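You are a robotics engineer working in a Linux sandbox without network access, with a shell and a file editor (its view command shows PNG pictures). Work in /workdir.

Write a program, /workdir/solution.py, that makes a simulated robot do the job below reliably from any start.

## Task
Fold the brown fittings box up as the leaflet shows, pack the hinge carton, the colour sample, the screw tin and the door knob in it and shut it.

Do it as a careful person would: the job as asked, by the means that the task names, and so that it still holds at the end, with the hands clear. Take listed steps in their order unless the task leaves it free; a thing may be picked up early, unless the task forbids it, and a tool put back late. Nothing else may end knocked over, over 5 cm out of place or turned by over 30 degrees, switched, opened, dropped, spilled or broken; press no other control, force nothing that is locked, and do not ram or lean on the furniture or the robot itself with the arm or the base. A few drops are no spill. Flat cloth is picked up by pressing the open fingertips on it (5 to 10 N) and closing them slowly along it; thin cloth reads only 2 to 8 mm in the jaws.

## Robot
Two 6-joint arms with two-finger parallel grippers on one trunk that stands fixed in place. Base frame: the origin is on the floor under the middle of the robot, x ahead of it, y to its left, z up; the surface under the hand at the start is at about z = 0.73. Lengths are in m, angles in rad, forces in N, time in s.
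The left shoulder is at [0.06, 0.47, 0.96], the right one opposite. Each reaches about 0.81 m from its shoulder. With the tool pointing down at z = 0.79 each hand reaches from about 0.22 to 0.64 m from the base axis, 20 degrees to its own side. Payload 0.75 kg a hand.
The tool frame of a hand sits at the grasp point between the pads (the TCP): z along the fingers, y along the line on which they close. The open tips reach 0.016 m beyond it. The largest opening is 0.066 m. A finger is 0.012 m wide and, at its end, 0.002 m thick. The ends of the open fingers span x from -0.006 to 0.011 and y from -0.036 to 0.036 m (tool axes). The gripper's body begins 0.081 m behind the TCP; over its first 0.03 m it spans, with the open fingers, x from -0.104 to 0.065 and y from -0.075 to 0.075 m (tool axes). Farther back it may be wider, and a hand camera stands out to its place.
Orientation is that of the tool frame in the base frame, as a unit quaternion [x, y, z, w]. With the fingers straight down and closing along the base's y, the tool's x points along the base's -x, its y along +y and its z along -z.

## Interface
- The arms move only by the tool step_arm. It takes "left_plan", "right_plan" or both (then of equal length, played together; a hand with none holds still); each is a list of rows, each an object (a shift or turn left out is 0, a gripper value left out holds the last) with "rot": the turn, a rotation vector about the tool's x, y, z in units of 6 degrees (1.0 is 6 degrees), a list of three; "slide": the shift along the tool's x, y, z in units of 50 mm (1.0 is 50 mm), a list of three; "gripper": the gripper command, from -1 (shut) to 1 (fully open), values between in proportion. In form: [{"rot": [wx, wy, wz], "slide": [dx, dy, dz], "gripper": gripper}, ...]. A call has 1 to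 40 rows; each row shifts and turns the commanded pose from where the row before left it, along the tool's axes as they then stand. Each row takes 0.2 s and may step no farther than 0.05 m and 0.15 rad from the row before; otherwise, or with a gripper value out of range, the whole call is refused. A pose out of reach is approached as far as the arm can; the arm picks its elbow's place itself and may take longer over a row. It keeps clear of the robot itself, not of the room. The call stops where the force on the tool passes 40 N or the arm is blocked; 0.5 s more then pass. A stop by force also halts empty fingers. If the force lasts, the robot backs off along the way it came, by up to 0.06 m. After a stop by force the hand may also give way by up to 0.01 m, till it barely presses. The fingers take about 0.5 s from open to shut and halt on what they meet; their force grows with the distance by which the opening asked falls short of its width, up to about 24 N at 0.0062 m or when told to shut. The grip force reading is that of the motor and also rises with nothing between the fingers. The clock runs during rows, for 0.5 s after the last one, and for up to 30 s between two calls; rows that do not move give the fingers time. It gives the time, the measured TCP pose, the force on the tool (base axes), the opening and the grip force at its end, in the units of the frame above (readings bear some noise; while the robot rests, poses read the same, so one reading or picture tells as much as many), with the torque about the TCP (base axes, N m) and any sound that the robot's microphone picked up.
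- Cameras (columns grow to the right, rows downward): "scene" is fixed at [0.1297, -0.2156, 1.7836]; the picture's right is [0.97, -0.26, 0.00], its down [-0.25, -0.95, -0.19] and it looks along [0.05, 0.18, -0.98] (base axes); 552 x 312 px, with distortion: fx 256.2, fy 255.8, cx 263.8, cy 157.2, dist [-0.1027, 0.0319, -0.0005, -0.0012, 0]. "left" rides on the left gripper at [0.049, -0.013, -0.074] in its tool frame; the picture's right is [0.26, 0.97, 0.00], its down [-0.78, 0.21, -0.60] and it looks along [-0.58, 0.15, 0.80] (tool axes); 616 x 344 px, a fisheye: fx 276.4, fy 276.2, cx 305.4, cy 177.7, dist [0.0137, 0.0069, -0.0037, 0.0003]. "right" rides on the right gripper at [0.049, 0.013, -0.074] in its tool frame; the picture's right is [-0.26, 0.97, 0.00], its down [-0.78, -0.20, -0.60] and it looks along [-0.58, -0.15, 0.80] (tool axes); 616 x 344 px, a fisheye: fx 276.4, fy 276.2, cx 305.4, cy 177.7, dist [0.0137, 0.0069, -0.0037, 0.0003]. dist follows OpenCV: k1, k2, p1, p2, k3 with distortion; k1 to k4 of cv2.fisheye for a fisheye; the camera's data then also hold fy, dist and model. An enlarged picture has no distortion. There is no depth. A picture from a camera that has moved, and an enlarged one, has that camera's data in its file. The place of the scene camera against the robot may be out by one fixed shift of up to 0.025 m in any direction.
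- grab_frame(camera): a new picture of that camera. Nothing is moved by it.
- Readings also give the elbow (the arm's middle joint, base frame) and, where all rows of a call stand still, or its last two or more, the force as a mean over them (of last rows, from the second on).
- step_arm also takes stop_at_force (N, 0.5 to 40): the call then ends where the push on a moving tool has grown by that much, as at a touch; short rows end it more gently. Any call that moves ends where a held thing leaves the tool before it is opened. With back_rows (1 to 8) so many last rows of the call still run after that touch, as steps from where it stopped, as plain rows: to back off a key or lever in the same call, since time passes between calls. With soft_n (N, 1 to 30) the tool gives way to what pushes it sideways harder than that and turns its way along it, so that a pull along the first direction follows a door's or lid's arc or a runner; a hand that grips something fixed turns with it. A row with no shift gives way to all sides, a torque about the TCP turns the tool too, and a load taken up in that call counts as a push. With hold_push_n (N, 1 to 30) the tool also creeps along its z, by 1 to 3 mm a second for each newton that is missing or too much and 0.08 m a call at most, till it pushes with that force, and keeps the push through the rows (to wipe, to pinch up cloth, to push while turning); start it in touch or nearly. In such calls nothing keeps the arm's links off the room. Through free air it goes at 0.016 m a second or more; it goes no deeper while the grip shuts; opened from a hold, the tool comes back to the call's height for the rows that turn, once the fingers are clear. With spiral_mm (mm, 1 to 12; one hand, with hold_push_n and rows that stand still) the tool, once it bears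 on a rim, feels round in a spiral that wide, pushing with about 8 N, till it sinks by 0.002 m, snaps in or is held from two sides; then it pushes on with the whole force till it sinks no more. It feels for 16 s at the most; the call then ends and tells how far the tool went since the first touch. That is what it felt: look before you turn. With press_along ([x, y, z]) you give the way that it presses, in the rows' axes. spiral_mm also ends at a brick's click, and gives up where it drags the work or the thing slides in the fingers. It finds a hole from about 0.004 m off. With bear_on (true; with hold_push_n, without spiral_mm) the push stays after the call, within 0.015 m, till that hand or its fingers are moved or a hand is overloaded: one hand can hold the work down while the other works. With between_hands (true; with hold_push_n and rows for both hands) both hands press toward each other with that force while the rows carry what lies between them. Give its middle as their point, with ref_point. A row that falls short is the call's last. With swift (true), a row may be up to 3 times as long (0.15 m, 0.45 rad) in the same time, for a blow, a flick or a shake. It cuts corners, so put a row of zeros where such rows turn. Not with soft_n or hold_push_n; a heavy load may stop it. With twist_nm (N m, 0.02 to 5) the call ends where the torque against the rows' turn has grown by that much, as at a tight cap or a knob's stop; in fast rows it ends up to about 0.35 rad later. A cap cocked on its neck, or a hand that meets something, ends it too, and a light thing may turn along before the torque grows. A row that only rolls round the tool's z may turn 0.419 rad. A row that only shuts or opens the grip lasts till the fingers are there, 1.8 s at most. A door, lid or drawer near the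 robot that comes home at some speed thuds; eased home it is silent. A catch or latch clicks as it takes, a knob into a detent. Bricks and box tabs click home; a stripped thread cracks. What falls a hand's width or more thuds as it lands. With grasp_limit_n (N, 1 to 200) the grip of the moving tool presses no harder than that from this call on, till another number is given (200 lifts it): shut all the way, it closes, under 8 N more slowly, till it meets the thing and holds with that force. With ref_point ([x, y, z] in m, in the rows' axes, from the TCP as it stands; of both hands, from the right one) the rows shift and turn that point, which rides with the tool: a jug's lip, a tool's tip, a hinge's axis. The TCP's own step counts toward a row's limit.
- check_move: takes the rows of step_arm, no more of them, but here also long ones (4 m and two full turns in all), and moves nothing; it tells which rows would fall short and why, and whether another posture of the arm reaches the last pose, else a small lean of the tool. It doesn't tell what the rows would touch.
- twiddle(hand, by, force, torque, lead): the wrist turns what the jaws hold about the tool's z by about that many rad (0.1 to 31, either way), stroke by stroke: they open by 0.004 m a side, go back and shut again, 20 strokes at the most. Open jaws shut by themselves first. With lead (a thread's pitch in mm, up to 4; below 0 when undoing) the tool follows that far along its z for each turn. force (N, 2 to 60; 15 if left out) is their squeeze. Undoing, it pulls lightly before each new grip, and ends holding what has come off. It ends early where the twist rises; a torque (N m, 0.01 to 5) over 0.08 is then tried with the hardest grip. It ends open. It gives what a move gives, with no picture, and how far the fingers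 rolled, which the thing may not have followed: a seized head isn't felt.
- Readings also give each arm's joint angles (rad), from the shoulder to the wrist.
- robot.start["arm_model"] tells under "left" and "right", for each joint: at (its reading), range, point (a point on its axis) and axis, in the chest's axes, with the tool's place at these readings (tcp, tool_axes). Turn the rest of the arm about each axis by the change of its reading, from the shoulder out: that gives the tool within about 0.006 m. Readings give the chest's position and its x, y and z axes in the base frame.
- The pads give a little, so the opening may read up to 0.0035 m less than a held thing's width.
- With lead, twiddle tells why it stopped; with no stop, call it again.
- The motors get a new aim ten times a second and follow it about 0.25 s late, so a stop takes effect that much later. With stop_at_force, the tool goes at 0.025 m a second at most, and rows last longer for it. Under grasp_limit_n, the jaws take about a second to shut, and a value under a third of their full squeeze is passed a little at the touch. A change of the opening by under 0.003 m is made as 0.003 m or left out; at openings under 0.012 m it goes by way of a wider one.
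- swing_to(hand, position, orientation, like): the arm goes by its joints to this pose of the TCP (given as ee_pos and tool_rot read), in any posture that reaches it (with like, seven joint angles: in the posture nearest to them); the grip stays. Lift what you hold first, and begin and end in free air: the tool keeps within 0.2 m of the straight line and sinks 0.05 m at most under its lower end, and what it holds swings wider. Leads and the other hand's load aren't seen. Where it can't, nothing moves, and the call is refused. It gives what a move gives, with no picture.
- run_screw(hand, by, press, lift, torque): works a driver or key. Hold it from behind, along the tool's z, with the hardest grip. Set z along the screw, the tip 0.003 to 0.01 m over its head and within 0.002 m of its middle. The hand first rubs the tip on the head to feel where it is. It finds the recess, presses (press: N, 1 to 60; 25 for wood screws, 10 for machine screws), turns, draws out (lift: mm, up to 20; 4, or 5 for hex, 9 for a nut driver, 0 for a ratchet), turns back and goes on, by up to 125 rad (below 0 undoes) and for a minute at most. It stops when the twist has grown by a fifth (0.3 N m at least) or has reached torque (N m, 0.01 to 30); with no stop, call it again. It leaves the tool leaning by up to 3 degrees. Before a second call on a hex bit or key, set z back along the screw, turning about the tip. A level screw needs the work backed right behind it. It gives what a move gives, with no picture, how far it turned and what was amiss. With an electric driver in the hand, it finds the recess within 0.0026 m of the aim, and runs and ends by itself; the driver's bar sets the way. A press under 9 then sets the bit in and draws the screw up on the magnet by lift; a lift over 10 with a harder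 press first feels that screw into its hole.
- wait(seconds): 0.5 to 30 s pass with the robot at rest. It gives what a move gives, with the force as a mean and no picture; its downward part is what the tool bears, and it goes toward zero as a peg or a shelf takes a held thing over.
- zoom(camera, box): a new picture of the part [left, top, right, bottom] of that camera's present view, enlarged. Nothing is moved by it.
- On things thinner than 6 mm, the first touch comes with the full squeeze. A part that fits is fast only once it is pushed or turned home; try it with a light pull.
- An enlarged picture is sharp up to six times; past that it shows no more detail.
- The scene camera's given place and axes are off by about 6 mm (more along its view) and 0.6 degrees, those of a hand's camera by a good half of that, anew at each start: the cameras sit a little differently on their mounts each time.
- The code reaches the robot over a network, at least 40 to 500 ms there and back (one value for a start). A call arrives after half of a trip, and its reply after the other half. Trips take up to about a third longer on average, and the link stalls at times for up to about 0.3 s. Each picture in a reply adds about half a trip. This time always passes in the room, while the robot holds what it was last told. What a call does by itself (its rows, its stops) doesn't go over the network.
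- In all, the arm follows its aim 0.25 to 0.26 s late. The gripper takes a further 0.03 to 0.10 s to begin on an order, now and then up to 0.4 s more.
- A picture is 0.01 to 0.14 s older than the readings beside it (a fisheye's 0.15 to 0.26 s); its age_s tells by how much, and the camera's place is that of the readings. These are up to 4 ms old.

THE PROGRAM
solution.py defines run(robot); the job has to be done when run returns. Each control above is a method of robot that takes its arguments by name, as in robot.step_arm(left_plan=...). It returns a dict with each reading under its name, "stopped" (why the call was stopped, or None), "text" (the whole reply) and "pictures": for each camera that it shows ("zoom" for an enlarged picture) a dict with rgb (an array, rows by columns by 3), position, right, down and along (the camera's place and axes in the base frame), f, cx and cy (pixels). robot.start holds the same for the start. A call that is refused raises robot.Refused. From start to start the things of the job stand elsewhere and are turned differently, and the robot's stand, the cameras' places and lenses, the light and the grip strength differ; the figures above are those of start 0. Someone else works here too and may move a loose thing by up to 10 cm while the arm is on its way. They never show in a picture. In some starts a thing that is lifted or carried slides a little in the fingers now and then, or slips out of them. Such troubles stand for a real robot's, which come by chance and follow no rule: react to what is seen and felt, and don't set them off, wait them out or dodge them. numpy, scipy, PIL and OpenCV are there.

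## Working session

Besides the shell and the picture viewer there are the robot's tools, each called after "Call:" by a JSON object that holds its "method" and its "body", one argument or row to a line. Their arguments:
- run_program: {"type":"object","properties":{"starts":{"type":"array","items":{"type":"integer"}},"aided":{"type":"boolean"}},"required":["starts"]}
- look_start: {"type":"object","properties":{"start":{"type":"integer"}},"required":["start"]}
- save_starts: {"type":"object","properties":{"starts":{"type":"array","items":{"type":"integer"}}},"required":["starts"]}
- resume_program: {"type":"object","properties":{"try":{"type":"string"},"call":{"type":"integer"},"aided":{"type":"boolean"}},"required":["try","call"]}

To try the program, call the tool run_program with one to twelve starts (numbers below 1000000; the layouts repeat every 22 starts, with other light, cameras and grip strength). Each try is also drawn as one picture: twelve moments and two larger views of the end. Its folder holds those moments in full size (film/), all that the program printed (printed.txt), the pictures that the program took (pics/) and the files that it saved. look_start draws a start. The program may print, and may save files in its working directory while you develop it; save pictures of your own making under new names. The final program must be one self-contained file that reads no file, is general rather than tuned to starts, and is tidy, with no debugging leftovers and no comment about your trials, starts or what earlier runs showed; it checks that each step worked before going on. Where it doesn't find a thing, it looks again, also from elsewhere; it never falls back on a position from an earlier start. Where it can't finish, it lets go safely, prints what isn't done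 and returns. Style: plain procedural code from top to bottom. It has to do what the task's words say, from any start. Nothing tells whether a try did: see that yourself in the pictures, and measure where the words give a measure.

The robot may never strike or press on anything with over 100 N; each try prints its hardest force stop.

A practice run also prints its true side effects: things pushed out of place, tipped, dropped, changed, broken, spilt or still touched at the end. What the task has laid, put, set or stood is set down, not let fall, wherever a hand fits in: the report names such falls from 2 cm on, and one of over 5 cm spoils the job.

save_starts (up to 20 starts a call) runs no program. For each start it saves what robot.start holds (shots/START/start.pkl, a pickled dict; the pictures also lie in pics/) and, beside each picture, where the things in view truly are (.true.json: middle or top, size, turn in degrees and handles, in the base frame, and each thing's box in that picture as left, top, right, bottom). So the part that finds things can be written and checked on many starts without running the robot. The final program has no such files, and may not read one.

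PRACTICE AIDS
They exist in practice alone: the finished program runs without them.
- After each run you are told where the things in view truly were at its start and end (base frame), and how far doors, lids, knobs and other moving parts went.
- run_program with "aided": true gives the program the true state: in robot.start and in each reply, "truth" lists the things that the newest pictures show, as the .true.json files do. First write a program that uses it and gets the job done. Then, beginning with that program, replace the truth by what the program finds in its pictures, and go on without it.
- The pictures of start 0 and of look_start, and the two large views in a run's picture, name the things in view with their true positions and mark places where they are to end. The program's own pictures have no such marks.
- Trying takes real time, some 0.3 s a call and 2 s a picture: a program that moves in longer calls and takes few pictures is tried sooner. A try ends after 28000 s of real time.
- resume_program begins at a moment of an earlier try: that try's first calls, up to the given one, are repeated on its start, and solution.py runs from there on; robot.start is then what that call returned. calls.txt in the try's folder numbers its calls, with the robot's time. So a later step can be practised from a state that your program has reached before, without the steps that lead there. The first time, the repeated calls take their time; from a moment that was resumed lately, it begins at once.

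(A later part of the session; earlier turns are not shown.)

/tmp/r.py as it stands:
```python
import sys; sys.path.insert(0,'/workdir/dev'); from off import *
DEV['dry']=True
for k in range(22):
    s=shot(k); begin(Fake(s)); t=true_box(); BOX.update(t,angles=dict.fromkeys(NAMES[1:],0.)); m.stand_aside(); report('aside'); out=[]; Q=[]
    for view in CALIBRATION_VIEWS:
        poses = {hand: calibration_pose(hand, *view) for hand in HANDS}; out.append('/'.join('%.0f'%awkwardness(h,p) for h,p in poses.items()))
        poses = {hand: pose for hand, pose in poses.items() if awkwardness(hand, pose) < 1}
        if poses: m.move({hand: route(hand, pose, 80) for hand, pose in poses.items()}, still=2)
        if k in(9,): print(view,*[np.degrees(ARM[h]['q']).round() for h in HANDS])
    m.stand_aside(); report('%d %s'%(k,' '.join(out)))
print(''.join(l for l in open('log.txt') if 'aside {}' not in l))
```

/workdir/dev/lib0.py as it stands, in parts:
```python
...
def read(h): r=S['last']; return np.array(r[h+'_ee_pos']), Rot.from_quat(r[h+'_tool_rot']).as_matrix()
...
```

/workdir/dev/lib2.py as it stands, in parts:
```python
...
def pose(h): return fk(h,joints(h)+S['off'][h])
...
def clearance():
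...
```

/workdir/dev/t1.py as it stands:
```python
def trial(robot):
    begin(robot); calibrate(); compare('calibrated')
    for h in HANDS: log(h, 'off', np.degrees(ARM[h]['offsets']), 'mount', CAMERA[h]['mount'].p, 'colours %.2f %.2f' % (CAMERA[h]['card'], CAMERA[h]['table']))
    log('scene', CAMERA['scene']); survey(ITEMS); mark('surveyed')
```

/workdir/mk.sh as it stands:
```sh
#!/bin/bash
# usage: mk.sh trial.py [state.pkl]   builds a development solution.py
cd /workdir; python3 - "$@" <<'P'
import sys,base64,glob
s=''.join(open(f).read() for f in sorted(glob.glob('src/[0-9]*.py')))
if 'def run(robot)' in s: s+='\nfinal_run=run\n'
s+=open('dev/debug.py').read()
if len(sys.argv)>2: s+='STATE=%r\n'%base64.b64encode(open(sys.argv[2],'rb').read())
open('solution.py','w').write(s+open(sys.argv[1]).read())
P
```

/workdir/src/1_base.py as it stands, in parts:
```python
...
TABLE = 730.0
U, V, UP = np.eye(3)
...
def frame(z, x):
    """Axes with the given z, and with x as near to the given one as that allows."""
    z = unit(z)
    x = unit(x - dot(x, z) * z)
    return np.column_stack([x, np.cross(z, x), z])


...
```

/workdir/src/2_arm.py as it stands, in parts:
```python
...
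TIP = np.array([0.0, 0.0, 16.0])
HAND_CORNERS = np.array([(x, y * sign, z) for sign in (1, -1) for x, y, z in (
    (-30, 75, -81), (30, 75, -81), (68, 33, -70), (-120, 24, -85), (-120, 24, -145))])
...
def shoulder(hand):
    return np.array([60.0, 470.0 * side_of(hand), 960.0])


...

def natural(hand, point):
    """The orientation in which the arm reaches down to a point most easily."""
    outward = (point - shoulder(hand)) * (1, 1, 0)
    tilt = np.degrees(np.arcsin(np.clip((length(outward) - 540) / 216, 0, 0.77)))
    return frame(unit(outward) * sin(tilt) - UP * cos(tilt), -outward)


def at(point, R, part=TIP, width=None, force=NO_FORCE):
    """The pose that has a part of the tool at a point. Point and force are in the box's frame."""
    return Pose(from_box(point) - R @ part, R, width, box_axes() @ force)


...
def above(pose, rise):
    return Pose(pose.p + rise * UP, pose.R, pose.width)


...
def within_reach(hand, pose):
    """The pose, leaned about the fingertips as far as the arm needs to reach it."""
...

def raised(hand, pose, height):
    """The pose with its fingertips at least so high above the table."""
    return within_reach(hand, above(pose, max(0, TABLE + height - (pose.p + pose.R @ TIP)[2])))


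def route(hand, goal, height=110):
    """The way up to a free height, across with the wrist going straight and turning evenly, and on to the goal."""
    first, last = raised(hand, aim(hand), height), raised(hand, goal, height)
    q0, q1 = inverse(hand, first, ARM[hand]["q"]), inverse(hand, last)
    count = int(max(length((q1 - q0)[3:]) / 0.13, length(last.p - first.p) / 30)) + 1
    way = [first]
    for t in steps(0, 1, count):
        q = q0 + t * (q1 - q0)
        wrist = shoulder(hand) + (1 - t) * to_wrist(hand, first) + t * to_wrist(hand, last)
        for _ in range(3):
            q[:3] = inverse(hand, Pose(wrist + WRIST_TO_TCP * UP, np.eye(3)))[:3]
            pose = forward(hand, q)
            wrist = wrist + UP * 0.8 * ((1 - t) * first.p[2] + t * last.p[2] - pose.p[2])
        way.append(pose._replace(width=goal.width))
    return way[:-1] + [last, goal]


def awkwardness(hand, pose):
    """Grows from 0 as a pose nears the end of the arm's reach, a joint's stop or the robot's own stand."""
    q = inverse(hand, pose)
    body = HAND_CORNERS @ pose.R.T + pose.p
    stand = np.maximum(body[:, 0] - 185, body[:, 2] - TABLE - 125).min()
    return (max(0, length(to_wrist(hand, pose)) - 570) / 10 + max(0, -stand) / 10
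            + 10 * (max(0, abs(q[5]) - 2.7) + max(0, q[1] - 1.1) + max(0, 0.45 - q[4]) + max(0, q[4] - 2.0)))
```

```bash
cd /workdir; sed -i 's/if k in(9,): print(view/if k in(12,): print(DEV["rows"],round(DEV["min"]["ltable"]),view/; s/range(22)/(12,)/' /tmp/r.py; python3 /tmp/r.py
```

```text
19 227 (0, 10, 330, 0, 5, 0) [ 41.  10. 108.  13.  37. -16.] [ 24. -23. 127.   5.  76. -11.]
39 227 (-60, 30, 230, -10, -12, -60) [ 41.  10. 108.  13.  37. -16.] [ 63.   4. 124.  -9.  65.  83.]
67 196 (-50, 30, 230, 10, 0, -135) [ 50.  30.  84.  -1.  45. 139.] [ 48. -15. 142.  -2.  43. 142.]
107 40 (70, 30, 210, 20, 25, -70) [ 28.  44. 101. 120.  48. -68.] [-11.  -2. 145.  48.  45.  -2.]
129 38 (-20, 50, 200, 15, 45, 20) [ 17.  51.  72.  59.  70. -89.] [ -20.   19.  134.   38.   67. -108.]
200 2 (70, 30, 220, 20, 15, 80) [ 28.  43. 104. 131.  42. 133.] [ -10.   -4.  144.   40.   38. -145.]
287 2 (-60, 30, 210, 0, 10, 125) [  39.   45.   60.   12.   69. -138.] [  28.    0.  132.   12.   51. -150.]
314 2 (-80, 40, 200, -15, 30, 40) [  39.   45.   60.   12.   69. -138.] [ 17.  18. 122.  20.  70. -78.]
== 12 0/0 1/0 0/0 0/0 0/0 0/0 0/0 1/0 {'ltable': 2} rows 342
```

```bash
cd /workdir; python3 - <<'E'
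s=open('/workdir/src/2_arm.py').read()
a=s.index('def natural('); b=s.index('def at(')
s=s[:a]+'''def natural(hand, point):
    """Straight down over a point, with the wrist untwisted."""
    return frame(-UP, shoulder(hand) - point)


'''+s[b:]
a=s.index('def raised('); b=s.index('def route(')
s=s[:a]+'''def clearance(pose):
    """The height of the hand's lowest part above the table."""
    return (np.vstack([HAND_CORNERS, TIP]) @ pose.R[2]).min() + pose.p[2] - TABLE


def raised(hand, pose, height):
    """The pose with all of the hand at least so high above the table."""
    return within_reach(hand, above(pose, max(0, height - clearance(pose))))


'''+s[b:]
s=s.replace("0.8 * ((1 - t) * first.p[2] + t * last.p[2] - pose.p[2])","0.8 * ((1 - t) * clearance(first) + t * clearance(last) - clearance(pose))")
open('/workdir/src/2_arm.py','w').write(s)
E
./mk.sh dev/t1.py; sed -i 's/if k in(12,): print/if k==99: print/; s/for k in (12,)/for k in range(22)/' /tmp/r.py; python3 /tmp/r.py | grep -v '0/0 0/0 0/0 0/0 0/0 0/0 0/0 0/0 {}'
```

```text
== 1 0/0 0/0 0/0 0/0 0/0 0/0 0/0 0/0 {'llim4': 17} rows 200
== 12 1/0 1/0 0/0 1/0 1/0 1/0 1/0 1/0 {'llim1': 14} rows 239
```

```bash
cd /workdir; sed -i 's|(max(0, length(to_wrist(hand, pose)) - 570) / 10|(max(0, length(to_wrist(hand, pose)) - REACH) / 5|' src/2_arm.py; ./mk.sh dev/t1.py; python3 /tmp/r.py | grep -v '0/0 0/0 0/0 0/0 0/0 0/0 0/0 0/0 {}'
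```

```text
== 1 0/0 0/0 0/0 0/0 0/0 0/0 0/0 0/0 {'llim4': 17} rows 200
== 12 0/0 0/0 0/0 0/0 0/0 0/0 0/0 0/0 {'llim1': 14} rows 213
```

Call:
{"method": "run_program", "body": {
  "starts": [11,12,21],
  "aided": true
}}

```text
start 11: the program ran to its end; ended at 5 s after 2 calls; force stops 0; side effects: none; picture: runs/058_start11/film.png
truly, at the start (base frame, m): brown fittings box middle [0.319, -0.029, 0.731], turned 179.0 degrees; hinge carton middle [0.384, -0.436, 0.741], turned -152.0 degrees; brown fittings box inside top [0.319, -0.031, 0.733], turned 179.0 degrees; colour sample middle [0.27, -0.468, 0.739], turned 53.0 degrees; screw tin middle [0.638, 0.087, 0.74], turned -122.0 degrees; door knob middle [0.301, 0.352, 0.741], turned -16.0 degrees; brown fittings box front wall middle [0.32, 0.083, 0.731], turned to -0.0 degrees (shut 90.0, open 0.0); brown fittings box wall top middle [0.32, 0.112, 0.731], turned to -0.0 degrees (shut 90.0, open 0.0); brown fittings box inner wall middle [0.321, 0.14, 0.731], turned to -0.0 degrees (shut 90.0, open 0.0); brown fittings box left front ear middle [0.437, 0.082, 0.731], turned to -0.0 degrees (shut 90.0, open 0.0); brown fittings box left lid wing middle [0.423, -0.253, 0.731], turned to 0.0 degrees (shut 90.0, open 0.0); brown fittings box left side middle [0.436, -0.031, 0.731], turned to 0.0 degrees (shut 90.0, open 0.0); brown fittings box lid middle [0.316, -0.249, 0.731], turned to 0.0 degrees (shut 90.0, open 0.0); brown fittings box right front ear middle [0.203, 0.084, 0.731], turned to -0.0 degrees (shut 90.0, open 0.0); brown fittings box left back ear middle [0.434, -0.142, 0.731], turned to 0.0 degrees (shut 90.0, open 0.0); brown fittings box back wall middle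 [0.317, -0.142, 0.731], turned to -0.0 degrees (shut 90.0, open 0.0)
truly, at the end (base frame, m): brown fittings box middle [0.319, -0.029, 0.731], turned 179.0 degrees; hinge carton middle [0.384, -0.436, 0.741], turned -152.0 degrees; brown fittings box inside top [0.319, -0.031, 0.733], turned 179.0 degrees; colour sample middle [0.27, -0.468, 0.739], turned 53.0 degrees; screw tin middle [0.638, 0.087, 0.74], turned -122.0 degrees; door knob middle [0.301, 0.352, 0.741], turned -16.0 degrees; brown fittings box right back ear middle [0.2, -0.14, 0.731], turned to 0.0 degrees (shut 90.0, open 0.0); brown fittings box right lid wing middle [0.209, -0.251, 0.731], turned to 0.0 degrees (shut 90.0, open 0.0); brown fittings box right front ear middle [0.203, 0.084, 0.731], turned to -0.0 degrees (shut 90.0, open 0.0); brown fittings box right side middle [0.201, -0.028, 0.731], turned to -0.0 degrees (shut 90.0, open 0.0); brown fittings box lid middle [0.316, -0.249, 0.731], turned to 0.0 degrees (shut 90.0, open 0.0); brown fittings box inner wall middle [0.321, 0.14, 0.731], turned to -0.0 degrees (shut 90.0, open 0.0); brown fittings box back wall middle [0.317, -0.142, 0.731], turned to -0.0 degrees (shut 90.0, open 0.0); brown fittings box wall top middle [0.32, 0.112, 0.731], turned to -0.0 degrees (shut 90.0, open 0.0); brown fittings box front wall middle [0.32, 0.083, 0.731], turned to -0.0 degrees (shut 90.0, open 0.0); brown fittings box lid flap middle [0.315, -0.351, 0.731], turned to 0.0 degrees (shut 90.0, open 0.0)
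truly, parts that move: brown fittings box front wall turns from 90 (shut) to 0 (open) degrees: -0 at the start, -0 to -0 on the way, -0 at the end; brown fittings box wall top turns from 90 (shut) to 0 (open) degrees: -0 at the start, -0 to -0 on the way, -0 at the end; brown fittings box inner wall turns from 90 (shut) to 0 (open) degrees: -0 at the start, -0 to -0 on the way, -0 at the end; brown fittings box left front ear turns from 90 (shut) to 0 (open) degrees: -0 at the start, -0 to -0 on the way, -0 at the end; brown fittings box left lid wing turns from 90 (shut) to 0 (open) degrees: 0 at the start, 0 to 0 on the way, 0 at the end; brown fittings box left side turns from 90 (shut) to 0 (open) degrees: 0 at the start, 0 to 0 on the way, 0 at the end; brown fittings box lid turns from 90 (shut) to 0 (open) degrees: 0 at the start, 0 to 0 on the way, 0 at the end; brown fittings box right front ear turns from 90 (shut) to 0 (open) degrees: -0 at the start, -0 to -0 on the way, -0 at the end

start 12: the program ran to its end; ended at 5 s after 2 calls; force stops 0; side effects: none; picture: runs/058_start12/film.png
truly, at the start (base frame, m): brown fittings box middle [0.429, -0.101, 0.731], turned 149.0 degrees; hinge carton middle [0.587, -0.526, 0.741], turned -83.0 degrees; brown fittings box inside top [0.428, -0.102, 0.733], turned 149.0 degrees; colour sample middle [0.411, -0.476, 0.739], turned -148.0 degrees; screw tin middle [0.41, 0.239, 0.74], turned -109.0 degrees; door knob middle [0.564, 0.251, 0.741], turned 51.0 degrees; brown fittings box right front ear middle [0.388, 0.056, 0.731], turned to -0.0 degrees (shut 90.0, open 0.0); brown fittings box right side middle [0.329, -0.039, 0.731], turned to 0.0 degrees (shut 90.0, open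 0.0); brown fittings box back wall middle [0.37, -0.196, 0.731], turned to -0.0 degrees (shut 90.0, open 0.0); brown fittings box lid middle [0.314, -0.288, 0.731], turned to 0.0 degrees (shut 90.0, open 0.0); brown fittings box left lid wing middle [0.404, -0.346, 0.731], turned to 0.0 degrees (shut 90.0, open 0.0); brown fittings box left back ear middle [0.47, -0.257, 0.731], turned to 0.0 degrees (shut 90.0, open 0.0); brown fittings box front wall middle [0.487, -0.005, 0.731], turned to -0.0 degrees (shut 90.0, open 0.0); brown fittings box wall top middle [0.502, 0.02, 0.731], turned to -0.0 degrees (shut 90.0, open 0.0); brown fittings box right lid wing middle [0.222, -0.235, 0.731], turned to 0.0 degrees (shut 90.0, open 0.0); brown fittings box right back ear middle [0.271, -0.135, 0.731], turned to 0.0 degrees (shut 90.0, open 0.0)
truly, at the end (base frame, m): brown fittings box middle [0.429, -0.101, 0.731], turned 149.0 degrees; hinge carton middle [0.587, -0.526, 0.741], turned -83.0 degrees; brown fittings box inside top [0.428, -0.102, 0.733], turned 149.0 degrees; colour sample middle [0.411, -0.476, 0.739], turned -148.0 degrees; screw tin middle [0.41, 0.239, 0.74], turned -109.0 degrees; door knob middle [0.564, 0.251, 0.741], turned 51.0 degrees; brown fittings box right lid wing middle [0.222, -0.235, 0.731], turned to 0.0 degrees (shut 90.0, open 0.0); brown fittings box right back ear middle [0.271, -0.135, 0.731], turned to 0.0 degrees (shut 90.0, open 0.0); brown fittings box lid flap middle [0.261, -0.375, 0.731], turned to 0.0 degrees (shut 90.0, open 0.0); brown fittings box lid middle [0.314, -0.288, 0.731], turned to 0.0 degrees (shut 90.0, open 0.0); brown fittings box back wall middle [0.37, -0.196, 0.731], turned to -0.0 degrees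 (shut 90.0, open 0.0); brown fittings box right side middle [0.329, -0.039, 0.731], turned to 0.0 degrees (shut 90.0, open 0.0)
truly, parts that move: brown fittings box right front ear turns from 90 (shut) to 0 (open) degrees: -0 at the start, -0 to -0 on the way, -0 at the end; brown fittings box right side turns from 90 (shut) to 0 (open) degrees: 0 at the start, 0 to 0 on the way, 0 at the end; brown fittings box back wall turns from 90 (shut) to 0 (open) degrees: -0 at the start, -0 to -0 on the way, -0 at the end; brown fittings box lid turns from 90 (shut) to 0 (open) degrees: 0 at the start, 0 to 0 on the way, 0 at the end; brown fittings box left lid wing turns from 90 (shut) to 0 (open) degrees: 0 at the start, 0 to 0 on the way, 0 at the end; brown fittings box left back ear turns from 90 (shut) to 0 (open) degrees: 0 at the start, 0 to 0 on the way, 0 at the end; brown fittings box front wall turns from 90 (shut) to 0 (open) degrees: -0 at the start, -0 to -0 on the way, -0 at the end; brown fittings box wall top turns from 90 (shut) to 0 (open) degrees: -0 at the start, -0 to -0 on the way, -0 at the end

start 21: the program ran to its end; ended at 6 s after 2 calls; force stops 0; side effects: none; picture: runs/058_start21/film.png
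truly, at the start (base frame, m): brown fittings box middle [0.427, -0.13, 0.731], turned 11.0 degrees; hinge carton middle [0.299, -0.424, 0.741], turned 60.0 degrees; brown fittings box inside top [0.427, -0.128, 0.733], turned 11.0 degrees; colour sample middle [0.492, -0.596, 0.739], turned 87.0 degrees; screw tin middle [0.382, 0.292, 0.74], turned -176.0 degrees; door knob middle [0.24, 0.009, 0.741], turned 127.0 degrees; brown fittings box left back ear middle [0.291, -0.042, 0.731], turned to 0.0 degrees (shut 90.0, open 0.0); brown fittings box left lid wing middle [0.28, 0.068, 0.731], turned to 0.0 degrees (shut 90.0, open 0.0); brown fittings box back wall middle [0.405, -0.019, 0.731], turned to -0.0 degrees (shut 90.0, open 0.0); brown fittings box lid middle [0.385, 0.086, 0.731], turned to 0.0 degrees (shut 90.0, open 0.0); brown fittings box left side middle [0.312, -0.152, 0.731], turned to 0.0 degrees (shut 90.0, open 0.0); brown fittings box lid flap middle [0.365, 0.186, 0.731], turned to 0.0 degrees (shut 90.0, open 0.0); brown fittings box left front ear middle [0.334, -0.262, 0.731], turned to -0.0 degrees (shut 90.0, open 0.0); brown fittings box right back ear middle [0.52, 0.002, 0.731], turned to 0.0 degrees (shut 90.0, open 0.0); brown fittings box right lid wing middle [0.489, 0.109, 0.731], turned to 0.0 degrees (shut 90.0, open 0.0); brown fittings box inner wall middle [0.459, -0.296, 0.731], turned to -0.0 degrees (shut 90.0, open 0.0)
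truly, at the end (base frame, m): brown fittings box middle [0.427, -0.13, 0.731], turned 11.0 degrees; hinge carton middle [0.299, -0.424, 0.741], turned 60.0 degrees; brown fittings box inside top [0.427, -0.128, 0.733], turned 11.0 degrees; colour sample middle [0.492, -0.596, 0.739], turned 87.0 degrees; screw tin middle [0.382, 0.292, 0.74], turned -176.0 degrees; door knob middle [0.24, 0.009, 0.741], turned 127.0 degrees; brown fittings box left lid wing middle [0.28, 0.068, 0.731], turned to 0.0 degrees (shut 90.0, open 0.0); brown fittings box left side middle [0.312, -0.152, 0.731], turned to 0.0 degrees (shut 90.0, open 0.0); brown fittings box left back ear middle [0.291, -0.042, 0.731], turned to 0.0 degrees (shut 90.0, open 0.0); brown fittings box left front ear middle [0.334, -0.262, 0.731], turned to -0.0 degrees (shut 90.0, open 0.0); brown fittings box lid flap middle [0.365, 0.186, 0.731], turned to 0.0 degrees (shut 90.0, open 0.0); brown fittings box lid middle [0.385, 0.086, 0.731], turned to 0.0 degrees (shut 90.0, open 0.0)
truly, parts that move: brown fittings box left back ear turns from 90 (shut) to 0 (open) degrees: 0 at the start, 0 to 0 on the way, 0 at the end; brown fittings box left lid wing turns from 90 (shut) to 0 (open) degrees: 0 at the start, 0 to 0 on the way, 0 at the end; brown fittings box back wall turns from 90 (shut) to 0 (open) degrees: -0 at the start, -0 to -0 on the way, -0 at the end; brown fittings box lid turns from 90 (shut) to 0 (open) degrees: 0 at the start, 0 to 0 on the way, 0 at the end; brown fittings box left side turns from 90 (shut) to 0 (open) degrees: 0 at the start, 0 to 0 on the way, 0 at the end; brown fittings box lid flap turns from 90 (shut) to 0 (open) degrees: 0 at the start, 0 to 0 on the way,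 0 at the end; brown fittings box left front ear turns from 90 (shut) to 0 (open) degrees: -0 at the start, -0 to -0 on the way, -0 at the end; brown fittings box right back ear turns from 90 (shut) to 0 (open) degrees: 0 at the start, 0 to 0 on the way, 0 at the end
```

```bash
cd /workdir; for d in $(ls -d runs/* | tail -3); do echo $d; ls -la --time-style=full-iso $d/rec_001* $d/log.txt | awk '{print $7}'; cat $d/log.txt; done
```

```text
runs/058_start11
02:21:13.338122360
^^^^^^^^^^^^^
  File "solution.py", line 564, in zoom_on
    return as_picture("scene", reply["pictures"]["zoom"])
  File "solution.py", line 1103, in as_picture
    p = _as_picture(camera, data)
  File "solution.py", line 537, in as_picture
    picture = {"camera": camera, "colour": colour, "spheres": arm_spheres(camera),
                                                              ~~~~~~~~~~~^^^^^^^^
  File "solution.py", line 518, in arm_spheres
    _, points, tool = links(hand, joints(hand) + ARM[hand]["offsets"])
                                  ~~~~~~^^^^^^
  File "solution.py", line 243, in joints
    return np.array(reading(hand, "joint angles"))[[0, 1, 3, 4, 5, 6]]
                    ~~~~~~~^^^^^^^^^^^^^^^^^^^^^^
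  File "solution.py", line 239, in reading
    return ROBOT["reading"][f"{hand}_{what}"]
           ~~~~~~~~~~~~~~~~^^^^^^^^^^^^^^^^^^
KeyError: 'left_joint angles'

END t4 calls 2 cpu 1
runs/058_start12
02:21:13.942122389
^^^^^^^^^^^^^
  File "solution.py", line 564, in zoom_on
    return as_picture("scene", reply["pictures"]["zoom"])
  File "solution.py", line 1103, in as_picture
    p = _as_picture(camera, data)
  File "solution.py", line 537, in as_picture
    picture = {"camera": camera, "colour": colour, "spheres": arm_spheres(camera),
                                                              ~~~~~~~~~~~^^^^^^^^
  File "solution.py", line 518, in arm_spheres
    _, points, tool = links(hand, joints(hand) + ARM[hand]["offsets"])
                                  ~~~~~~^^^^^^
  File "solution.py", line 243, in joints
    return np.array(reading(hand, "joint angles"))[[0, 1, 3, 4, 5, 6]]
                    ~~~~~~~^^^^^^^^^^^^^^^^^^^^^^
  File "solution.py", line 239, in reading
    return ROBOT["reading"][f"{hand}_{what}"]
           ~~~~~~~~~~~~~~~~^^^^^^^^^^^^^^^^^^
KeyError: 'left_joint angles'

END t5 calls 2 cpu 1
runs/058_start21
02:21:14.282122405
^^^^^^^^^^^^^
  File "solution.py", line 564, in zoom_on
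    return as_picture("scene", reply["pictures"]["zoom"])
  File "solution.py", line 1103, in as_picture
    p = _as_picture(camera, data)
  File "solution.py", line 537, in as_picture
    picture = {"camera": camera, "colour": colour, "spheres": arm_spheres(camera),
                                                              ~~~~~~~~~~~^^^^^^^^
  File "solution.py", line 518, in arm_spheres
    _, points, tool = links(hand, joints(hand) + ARM[hand]["offsets"])
                                  ~~~~~~^^^^^^
  File "solution.py", line 243, in joints
    return np.array(reading(hand, "joint angles"))[[0, 1, 3, 4, 5, 6]]
                    ~~~~~~~^^^^^^^^^^^^^^^^^^^^^^
  File "solution.py", line 239, in reading
    return ROBOT["reading"][f"{hand}_{what}"]
           ~~~~~~~~~~~~~~~~^^^^^^^^^^^^^^^^^^
KeyError: 'left_joint angles'

END t6 calls 2 cpu 0ls: cannot access 'runs/058_start11/rec_001*': No such file or directory
ls: cannot access 'runs/058_start12/rec_001*': No such file or directory
ls: cannot access 'runs/058_start21/rec_001*': No such file or directory
```

```bash
cd /workdir && ls && wc -l src/*.py dev/*.py && cat mk.sh && cat src/1_base.py
```

```text
dev
lg.sh
m.py
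mk.sh
pics
runs
shots
solution.py
src
start0
tools.py
view
   166 src/1_base.py
   313 src/2_arm.py
   343 src/3_sight.py
   214 src/4_survey.py
    14 dev/an1.py
    35 dev/an2.py
    18 dev/an3.py
    32 dev/an4.py
    24 dev/an5.py
    16 dev/an6.py
    27 dev/an7.py
   138 dev/debug.py
    21 dev/e1.py
    13 dev/e10.py
    19 dev/e11.py
     4 dev/e12.py
     9 dev/e13.py
     3 dev/e14.py
    16 dev/e15.py
    22 dev/e2.py
    14 dev/e3.py
    26 dev/e4.py
    19 dev/e5.py
    21 dev/e6.py
    24 dev/e6b.py
    23 dev/e6c.py
    11 dev/e7.py
    22 dev/e8.py
    25 dev/e9.py
    24 dev/kin.py
    64 dev/lib0.py
    89 dev/lib1.py
   182 dev/lib2.py
    32 dev/off.py
   204 dev/ops.py
     4 dev/t1.py
    49 dev/vis0.py
  2280 total
#!/bin/bash
# usage: mk.sh trial.py [state.pkl]   builds a development solution.py
cd /workdir; python3 - "$@" <<'P'
import sys,base64,glob
s=''.join(open(f).read() for f in sorted(glob.glob('src/[0-9]*.py')))
if 'def run(robot)' in s: s+='\nfinal_run=run\n'
s+=open('dev/debug.py').read()
if len(sys.argv)>2: s+='STATE=%r\n'%base64.b64encode(open(sys.argv[2],'rb').read())
open('solution.py','w').write(s+open(sys.argv[1]).read())
P
"""Folds the fittings box, packs the four things into it and shuts it.

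Lengths are in millimetres, angles in degrees and forces in newtons; joint angles alone are in radians.
The box's own frame has its origin under the middle of the base panel, u pointing away from the robot,
v toward the front wall and z up. A step that cannot be finished raises RuntimeError.
"""
import itertools
import re
from collections import namedtuple

import cv2
import numpy as np
from scipy.optimize import least_squares
from scipy.spatial.transform import Rotation

HANDS = ("left", "right")
TABLE = 730.0
U, V, UP = np.eye(3)

ROBOT = {}   # the link to the robot and its latest reading
ARM = {}     # for each hand: its calibration and what it was last told
CAMERA = {}  # for each camera: its calibration and how card and table look to it
BOX = {}     # where the box lies, and the angle of each crease
PLACES = {}  # where each of the things to pack was last seen


# ---------------------------------------------------------------- geometry

def sin(angle):
    return np.sin(np.radians(angle))


def cos(angle):
    return np.cos(np.radians(angle))


def length(vector):
    return np.linalg.norm(vector, axis=-1)


def unit(vector):
    vector = np.asarray(vector, float)
    return vector / (length(vector)[..., None] + 1e-12)


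def dot(a, b):
    return (a * b).sum(-1)


def wrapped(angle, period=360):
    return (angle + period / 2) % period - period / 2


def steps(first, last, count):
    """Even steps that lead from first to last."""
    return np.linspace(first, last, count + 1)[1:]


def rotation(vector):
    return cv2.Rodrigues(np.radians(np.asarray(vector, float)))[0]


def rotation_vector(matrix):
    return np.degrees(Rotation.from_matrix(matrix).as_rotvec())


def turn(axis, angle):
    return rotation(unit(axis) * angle)


def frame(z, x):
    """Axes with the given z, and with x as near to the given one as that allows."""
    z = unit(z)
    x = unit(x - dot(x, z) * z)
    return np.column_stack([x, np.cross(z, x), z])


def level(heading):
    return np.array([cos(heading), sin(heading), 0.0])


def heading_of(vector):
    return np.degrees(np.arctan2(vector[1], vector[0]))


# ---------------------------------------------------------------- the box

CARD = 2.6
SIDES = {1: "far", -1: "near"}
ENDS = {1: "front", -1: "back"}
Panel = namedtuple("Panel", "parent crease outward outline")


def blank_panels():
    """The panels of the flat blank, each after the one that it hangs on."""
    def mirrored(half):
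        return np.array(half + [(-u, v) for u, v in half[::-1]])

    panels = {
        "base": Panel(None, None, None, mirrored([(91.5, -86.6), (91.5, 86.6)])),
        "front wall": Panel("base", 86.6 * V, V, mirrored([(92.7, 86.6), (92.7, 137.6)])),
        "wall top": Panel("front wall", 137.6 * V, V, mirrored([(89, 137.6), (89, 144.4)])),
        "inner wall": Panel("wall top", 144.4 * V, V, mirrored(
            [(89, 144.4), (86, 193.5), (66, 193.5), (65, 196.5), (35, 196.5), (34, 193.5)])),
        "back wall": Panel("base", -86.6 * V, -V, mirrored([(91.5, -137.6), (91.5, -86.6)])),
        "lid": Panel("back wall", -137.6 * V, -V, mirrored([(87, -300.6), (87, -137.6)])),
        "flap": Panel("lid", -300.6 * V, -V, mirrored([(70.5, -342), (82, -300.6)])),
    }
    side = np.array([(91.5, -83.3), (142.5, -83.3), (142.5, 83.3), (91.5, 83.3)])
    ears = {1: np.array([(94.5, 83.3), (140.5, 83.3), (140.5, 125), (130.5, 143.5), (94.5, 143.5)]),
            -1: np.array([(94.5, 83.3), (140.5, 83.3), (140.5, 122), (130.5, 140.5), (94.5, 140.5)])}
    wing = np.array([(87, -143.5), (100, -148), (112, -161), (122, -176), (129.5, -190), (129.5, -276), (87, -293)])
    for s, where in SIDES.items():
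        panels[f"{where} side"] = Panel("base", 91.5 * s * U, s * U, side * (s, 1))
        panels[f"{where} wing"] = Panel("lid", 87 * s * U, s * U, wing * (s, 1))
        for e, end in ENDS.items():
            panels[f"{where} {end} ear"] = Panel(f"{where} side", 83.3 * e * V, e * V, ears[e] * (s, e))
    return panels


PANELS = blank_panels()
NAMES = list(PANELS)


def carried_by(name):
    """The panel and all that hang on it."""
    return [name] + [n for child in NAMES if PANELS[child].parent == name for n in carried_by(child)]


def panel_frames(angles):
    """For each panel, the rotation and shift that take it from the flat blank to its folded place."""
    frames = {"base": (np.eye(3), np.zeros(3))}
    for name in NAMES[1:]:
        panel = PANELS[name]
        R, shift = frames[panel.parent]
        fold, pivot = turn(np.cross(panel.outward, UP), angles[name]), panel.crease + UP * CARD / 2
        frames[name] = R @ fold, shift + R @ (pivot - fold @ pivot)
    return frames


def spot(name, u, v, angles=None, depth=CARD / 2):
    """Where a point of the flat blank has got to, in the box's frame. Depth 0 is the card's outer face."""
    R, shift = panel_frames({**BOX["angles"], **(angles or {})})[name]
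    return R @ (u, v, depth) + shift


def box_axes(box=BOX):
    v = level(box["heading"])
    return np.column_stack([np.cross(v, UP) * np.sign(v[1]), v, UP])


def from_box(points, box=BOX):
    return box["centre"] + np.asarray(points, float) @ box_axes(box).T


def to_box(points, box=BOX):
    return (points - box["centre"]) @ box_axes(box)


def outlines(box):
    """The outline of each panel in the base frame."""
    frames = panel_frames(box["angles"])
    return [from_box(np.insert(PANELS[name].outline, 2, CARD / 2, axis=1) @ R.T + shift, box)
            for name, (R, shift) in frames.items()]
```

```bash
cd /workdir && cat src/2_arm.py
```

```text
# ---------------------------------------------------------------- the arms

UPPER_ARM, FOREARM, WRIST_TO_TCP = 305.94, 300.0, 200.0
ELBOW_BEND = 0.19611
REACH = 580.0
JOINT_RANGE = np.array([[-3.05, 3.05], [-1.815, 1.22], [0.25, 3.1], [-3.05, 3.05], [-1.83, 2.19], [-3.05, 3.05]])
JOINT_STIFFNESS = np.array([85, 230, 220, 40, 120, 20]) * 1000.0
TIP = np.array([0.0, 0.0, 16.0])
HAND_CORNERS = np.array([(x, y * sign, z) for sign in (1, -1) for x, y, z in (
    (-30, 75, -81), (30, 75, -81), (68, 33, -70), (-120, 24, -85), (-120, 24, -145))])
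OPEN = 66.0
NO_FORCE = np.zeros(3)

# A pose of the TCP in the base frame, the opening (None keeps it) and the force with which the fingertips press.
Pose = namedtuple("Pose", "p R width force", defaults=(None, NO_FORCE))


def side_of(hand):
    return 1 if hand == "left" else -1


def shoulder(hand):
    return np.array([60.0, 470.0 * side_of(hand), 960.0])


def about_y(angle):
    c, s = np.cos(angle), np.sin(angle)
    return np.array([[c, 0, s], [0, 1, 0], [-s, 0, c]])


def about_z(angle):
    c, s = np.cos(angle), np.sin(angle)
    return np.array([[c, -s, 0], [s, c, 0], [0, 0, 1]])


def links(hand, q):
    """The axes of the six joints, a point on each, and the pose of the TCP."""
    sign, start = -side_of(hand), shoulder(hand)
    waist = about_z(sign * q[0])
    elbow = start + waist @ about_y(q[1] + ELBOW_BEND)[:, 2] * UPPER_ARM
    forearm = waist @ about_y(q[1] + q[2])
    wrist = elbow + forearm[:, 2] * FOREARM
    rolled = forearm @ about_z(sign * q[3])
    R = rolled @ about_y(q[4]) @ about_z(sign * q[5])
    axes = np.array([sign * UP, waist[:, 1], waist[:, 1], sign * forearm[:, 2], rolled[:, 1], sign * R[:, 2]])
    return axes, np.array([start, start, elbow, wrist, wrist, wrist]), Pose(wrist + R[:, 2] * WRIST_TO_TCP, R)


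def forward(hand, q):
    return links(hand, q)[2]


def to_wrist(hand, pose):
    return pose.p - pose.R[:, 2] * WRIST_TO_TCP - shoulder(hand)


def inverse(hand, pose, near=None):
    """Joint angles for a pose: those nearest to the given ones, or else those with the wrist bent downward."""
    sign, wrist = -side_of(hand), to_wrist(hand, pose)
    bend = np.arccos(np.clip((wrist @ wrist - UPPER_ARM ** 2 - FOREARM ** 2) / (2 * UPPER_ARM * FOREARM), -1, 1))
    lift = np.arctan2(length(wrist[:2]), wrist[2]) - ELBOW_BEND
    lift -= np.arctan2(FOREARM * np.sin(bend), UPPER_ARM + FOREARM * np.cos(bend))
    arm = [sign * np.arctan2(wrist[1], wrist[0]), lift, bend + ELBOW_BEND]
    M = (about_z(sign * arm[0]) @ about_y(arm[1] + arm[2])).T @ pose.R
    both = [np.array(arm + [sign * np.arctan2(f * M[1, 2], f * M[0, 2]), f * np.arccos(np.clip(M[2, 2], -1, 1)),
                            sign * np.arctan2(f * M[2, 1], -f * M[2, 0])]) for f in (1, -1)]
    if near is None:
        return both[0]
    return min((near + wrapped(q - near, 2 * np.pi) for q in both), key=lambda q: np.abs(q - near).sum())


def reading(hand, what):
    return ROBOT["reading"][f"{hand}_{what}"]


def joints(hand):
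    return np.array(reading(hand, "joint angles"))[[0, 1, 3, 4, 5, 6]]


def opening(hand):
    return reading(hand, "grip_width") * 1000


def actual(hand):
    """Where the hand truly is."""
    return forward(hand, joints(hand) + ARM[hand]["offsets"])


def aim(hand):
    """Where the hand was last sent."""
    return ARM[hand]["aim"]


def restart_from_here(hand, width):
    """Takes the hand's present place as its command, as the robot does after a stop."""
    arm = ARM[hand]
    arm.update(command=forward(hand, joints(hand)), aim=actual(hand)._replace(width=width),
               q=joints(hand) + arm["offsets"], trim=np.zeros(6), trend=np.zeros(6))


def motor_command(hand, pose):
    """The pose to ask for so that the soft joints, with their offsets, sag and friction, give the wanted one."""
    arm = ARM[hand]
    q = inverse(hand, pose, arm["q"])
    if np.any(q < JOINT_RANGE[:, 0]) or np.any(q > JOINT_RANGE[:, 1]):
        raise RuntimeError(f"the {hand} arm cannot reach where it has to go")
    change = q - arm["q"]
    arm["trim"] = arm["trim"] * np.exp(-np.abs(change) / 0.1)
    arm["trend"] = np.clip(arm["trend"] + change / 0.002, -1, 1)
    if length(pose.force) > 11 and np.abs(change).max() < 1e-4:
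        arm["trend"] = np.zeros(6)
    arm.update(q=q, aim=pose)
    axes, points, _ = links(hand, q)
    elbow, wrist, palm = length((np.array([points[2], points[3], pose.p - 95 * pose.R[:, 2]]) - points[0])[:, :2])
    load = (0.7 * elbow + 0.6 * wrist + 0.45 * palm) * 0.0098
    friction = np.array([2.5, 3 + 1.75 * load, 6.5, 3.0, 3.3, 2.8]) / 1000
    sag = max(0, load - 4.5) * np.array([0, -3.9, 1.8, 0, -1.7, 0]) / 1000
    strain = np.cross(axes, pose.p + pose.R @ TIP - points) @ pose.force / JOINT_STIFFNESS
    return forward(hand, q - arm["offsets"] + arm["trend"] * friction + sag + strain + arm["trim"])


def row_to(hand, pose):
    """The row of step_arm that brings the hand to the pose."""
    last, wanted = ARM[hand]["command"], motor_command(hand, pose)
    slide, spin = last.R.T @ (wanted.p - last.p), rotation_vector(last.R.T @ wanted.R)
    share = 1 / max(1, length(slide) / 49, length(spin) / 8.5)
    ARM[hand]["command"] = Pose(last.p + last.R @ slide * share, last.R @ rotation(spin * share))
    return {"slide": (slide * share / 50).tolist(), "rot": (spin * share / 6).tolist(),
            "gripper": float(np.clip(2 * pose.width / OPEN - 1, -1, 1))}


def in_rows(first, way, pace, turning, closing):
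    """Cuts a way into poses a row apart."""
    poses = []
    for goal in way:
        goal = goal if goal.width is not None else goal._replace(width=first.width)
        spin = rotation_vector(first.R.T @ goal.R)
        count = max(1, length(goal.p - first.p) / pace, length(spin) / turning,
                    abs(goal.width - first.width) / closing, length(goal.force - first.force) / 6)
        for t in steps(0, 1, int(np.ceil(count - 1e-6))):
            poses.append(Pose(first.p + t * (goal.p - first.p), first.R @ rotation(t * spin),
                              first.width + t * (goal.width - first.width),
                              first.force + t * (goal.force - first.force)))
        first = goal
    for i in range(len(poses) - 2, -1, -1):
        if abs(poses[i].width - poses[i + 1].width) < 3.2:  # the gripper ignores smaller changes
            poses[i] = poses[i]._replace(width=poses[i + 1].width)
    return poses


def move(ways, pace=35, turning=8, closing=30, still=0, **options):
    """Takes each hand through its poses, by at most so many millimetres and degrees a row."""
    rows = {hand: in_rows(aim(hand), way, pace, turning, closing) for hand, way in ways.items()}
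    count, done = max(map(len, rows.values())) + still, 0
    while done < count:
        plans = {f"{hand}_plan": [row_to(hand, poses[min(i, len(poses) - 1)])
                                  for i in range(done, min(count, done + 40))] for hand, poses in rows.items()}
        reply = ROBOT["reading"] = ROBOT["link"].step_arm(**plans, **options)
        ROBOT["clicks"] += reply["text"].count("click")
        if not reply["stopped"]:
            done += 40
            continue
        for hand in HANDS:
            rows.setdefault(hand, [aim(hand)])
            restart_from_here(hand, aim(hand).width)
        row = re.search(r"row (\d+)", reply["stopped"])
        if "left the tool" not in reply["stopped"] or not row:
            raise RuntimeError(f"a move was stopped: {reply['stopped']}")
        done += int(row.group(1)) - 1


def settle(hand):
    """Works off the error with which a free hand has come to rest."""
    arm = ARM[hand]
    for _ in range(3):
        error = actual(hand).p - aim(hand).p
        if length(error[:2]) < 1.3 and abs(error[2]) < 2.6:
            return
        lag = arm["q"] - arm["offsets"] - joints(hand)
        behind = lag * arm["trend"] >= 0
        arm["trim"] = arm["trim"] + lag * behind
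        arm["trend"] = np.where(~behind & (np.abs(lag) > 0.002), np.sign(lag), arm["trend"])
        move({hand: [aim(hand)]})


def wait(seconds):
    ROBOT["reading"] = ROBOT["link"].wait(seconds=seconds)


def grip(hand, width, closing=10, still=2, **options):
    """Opens or shuts the jaws where they are and tells how wide they stand."""
    move({hand: [aim(hand)._replace(width=width)]}, closing=closing, still=still, **options)
    return opening(hand)


# ---------------------------------------------------------------- poses and ways

def end_of(hand):
    """1 for the hand at the front of the box, -1 for the hand at its lid."""
    return side_of(hand) * int(np.sign(sin(BOX["heading"])))


def hand_at(end):
    return next(hand for hand in HANDS if end_of(hand) == end)


def other(hand):
    return HANDS[hand == "left"]


def pointing(z, x):
    """The orientation with these tool axes, given in the box's frame."""
    return frame(box_axes() @ z, box_axes() @ x)


def spun(R, axis, angle):
    """The orientation turned about an axis of the box's frame."""
    return turn(box_axes() @ axis, angle * np.linalg.det(box_axes())) @ R


def upright(hand, pitch, roll=0):
    """Jaws that close along u. The wrist leans to the hand's own end by pitch and away from the robot by roll."""
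    end = end_of(hand)
    return spun(pointing(-UP * cos(pitch) - end * V * sin(pitch), end * V), V, roll)


def across(tilt, pitch=0):
    """Jaws that close along v. The wrist leans to the front by tilt and toward the robot by pitch."""
    return spun(pointing(U * sin(pitch) - UP * cos(pitch), -U), U, -tilt)


def natural(hand, point):
    """Straight down over a point, with the wrist untwisted."""
    return frame(-UP, shoulder(hand) - point)


def at(point, R, part=TIP, width=None, force=NO_FORCE):
    """The pose that has a part of the tool at a point. Point and force are in the box's frame."""
    return Pose(from_box(point) - R @ part, R, width, box_axes() @ force)


def fingertip(R, toward, width):
    """The tip of the finger that lies in the given direction of the box's frame."""
    return TIP + (0, np.sign(R[:, 1] @ box_axes() @ toward) * width / 2, 0)


def lowest_corner(R):
    """From the middle of a fingertip to the corner that touches a level surface first."""
    return np.array([-6 * np.sign(R[2, 0]), 0, 0])


def whereabouts(hand, part=TIP):
    """Where a part of the tool truly is, in the box's frame."""
    return to_box(actual(hand).p + actual(hand).R @ part)


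def above(pose, rise):
    return Pose(pose.p + rise * UP, pose.R, pose.width)


def backed(pose, distance):
    return Pose(pose.p - distance * pose.R[:, 2], pose.R, pose.width)


def pressing(pose, force):
    return pose._replace(force=box_axes() @ force)


def within_reach(hand, pose):
    """The pose, leaned about the fingertips as far as the arm needs to reach it."""
    tip, R = pose.p + pose.R @ TIP, pose.R
    for _ in range(3):
        wrist = to_wrist(hand, Pose(tip - R @ TIP, R))
        R = turn(np.cross(wrist, UP), np.degrees(max(0, length(wrist) - REACH) / 216)) @ R
    return pose._replace(p=tip - R @ TIP, R=R)


def clearance(pose):
    """The height of the hand's lowest part above the table."""
    return (np.vstack([HAND_CORNERS, TIP]) @ pose.R[2]).min() + pose.p[2] - TABLE


def raised(hand, pose, height):
    """The pose with all of the hand at least so high above the table."""
    return within_reach(hand, above(pose, max(0, height - clearance(pose))))


def route(hand, goal, height=110):
    """The way up to a free height, across with the wrist going straight and turning evenly, and on to the goal."""
    first, last = raised(hand, aim(hand), height), raised(hand, goal, height)
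    q0, q1 = inverse(hand, first, ARM[hand]["q"]), inverse(hand, last)
    count = int(max(length((q1 - q0)[3:]) / 0.13, length(last.p - first.p) / 30)) + 1
    way = [first]
    for t in steps(0, 1, count):
        q = q0 + t * (q1 - q0)
        wrist = shoulder(hand) + (1 - t) * to_wrist(hand, first) + t * to_wrist(hand, last)
        for _ in range(3):
            q[:3] = inverse(hand, Pose(wrist + WRIST_TO_TCP * UP, np.eye(3)))[:3]
            pose = forward(hand, q)
            wrist = wrist + UP * 0.8 * ((1 - t) * clearance(first) + t * clearance(last) - clearance(pose))
        way.append(pose._replace(width=goal.width))
    return way[:-1] + [last, goal]


def awkwardness(hand, pose):
    """Grows from 0 as a pose nears the end of the arm's reach, a joint's stop or the robot's own stand."""
    q = inverse(hand, pose)
    body = HAND_CORNERS @ pose.R.T + pose.p
    stand = np.maximum(body[:, 0] - 185, body[:, 2] - TABLE - 125).min()
    return (max(0, length(to_wrist(hand, pose)) - REACH) / 5 + max(0, -stand) / 10
            + 10 * (max(0, abs(q[5]) - 2.7) + max(0, q[1] - 1.1) + max(0, 0.45 - q[4]) + max(0, q[4] - 2.0)))
```

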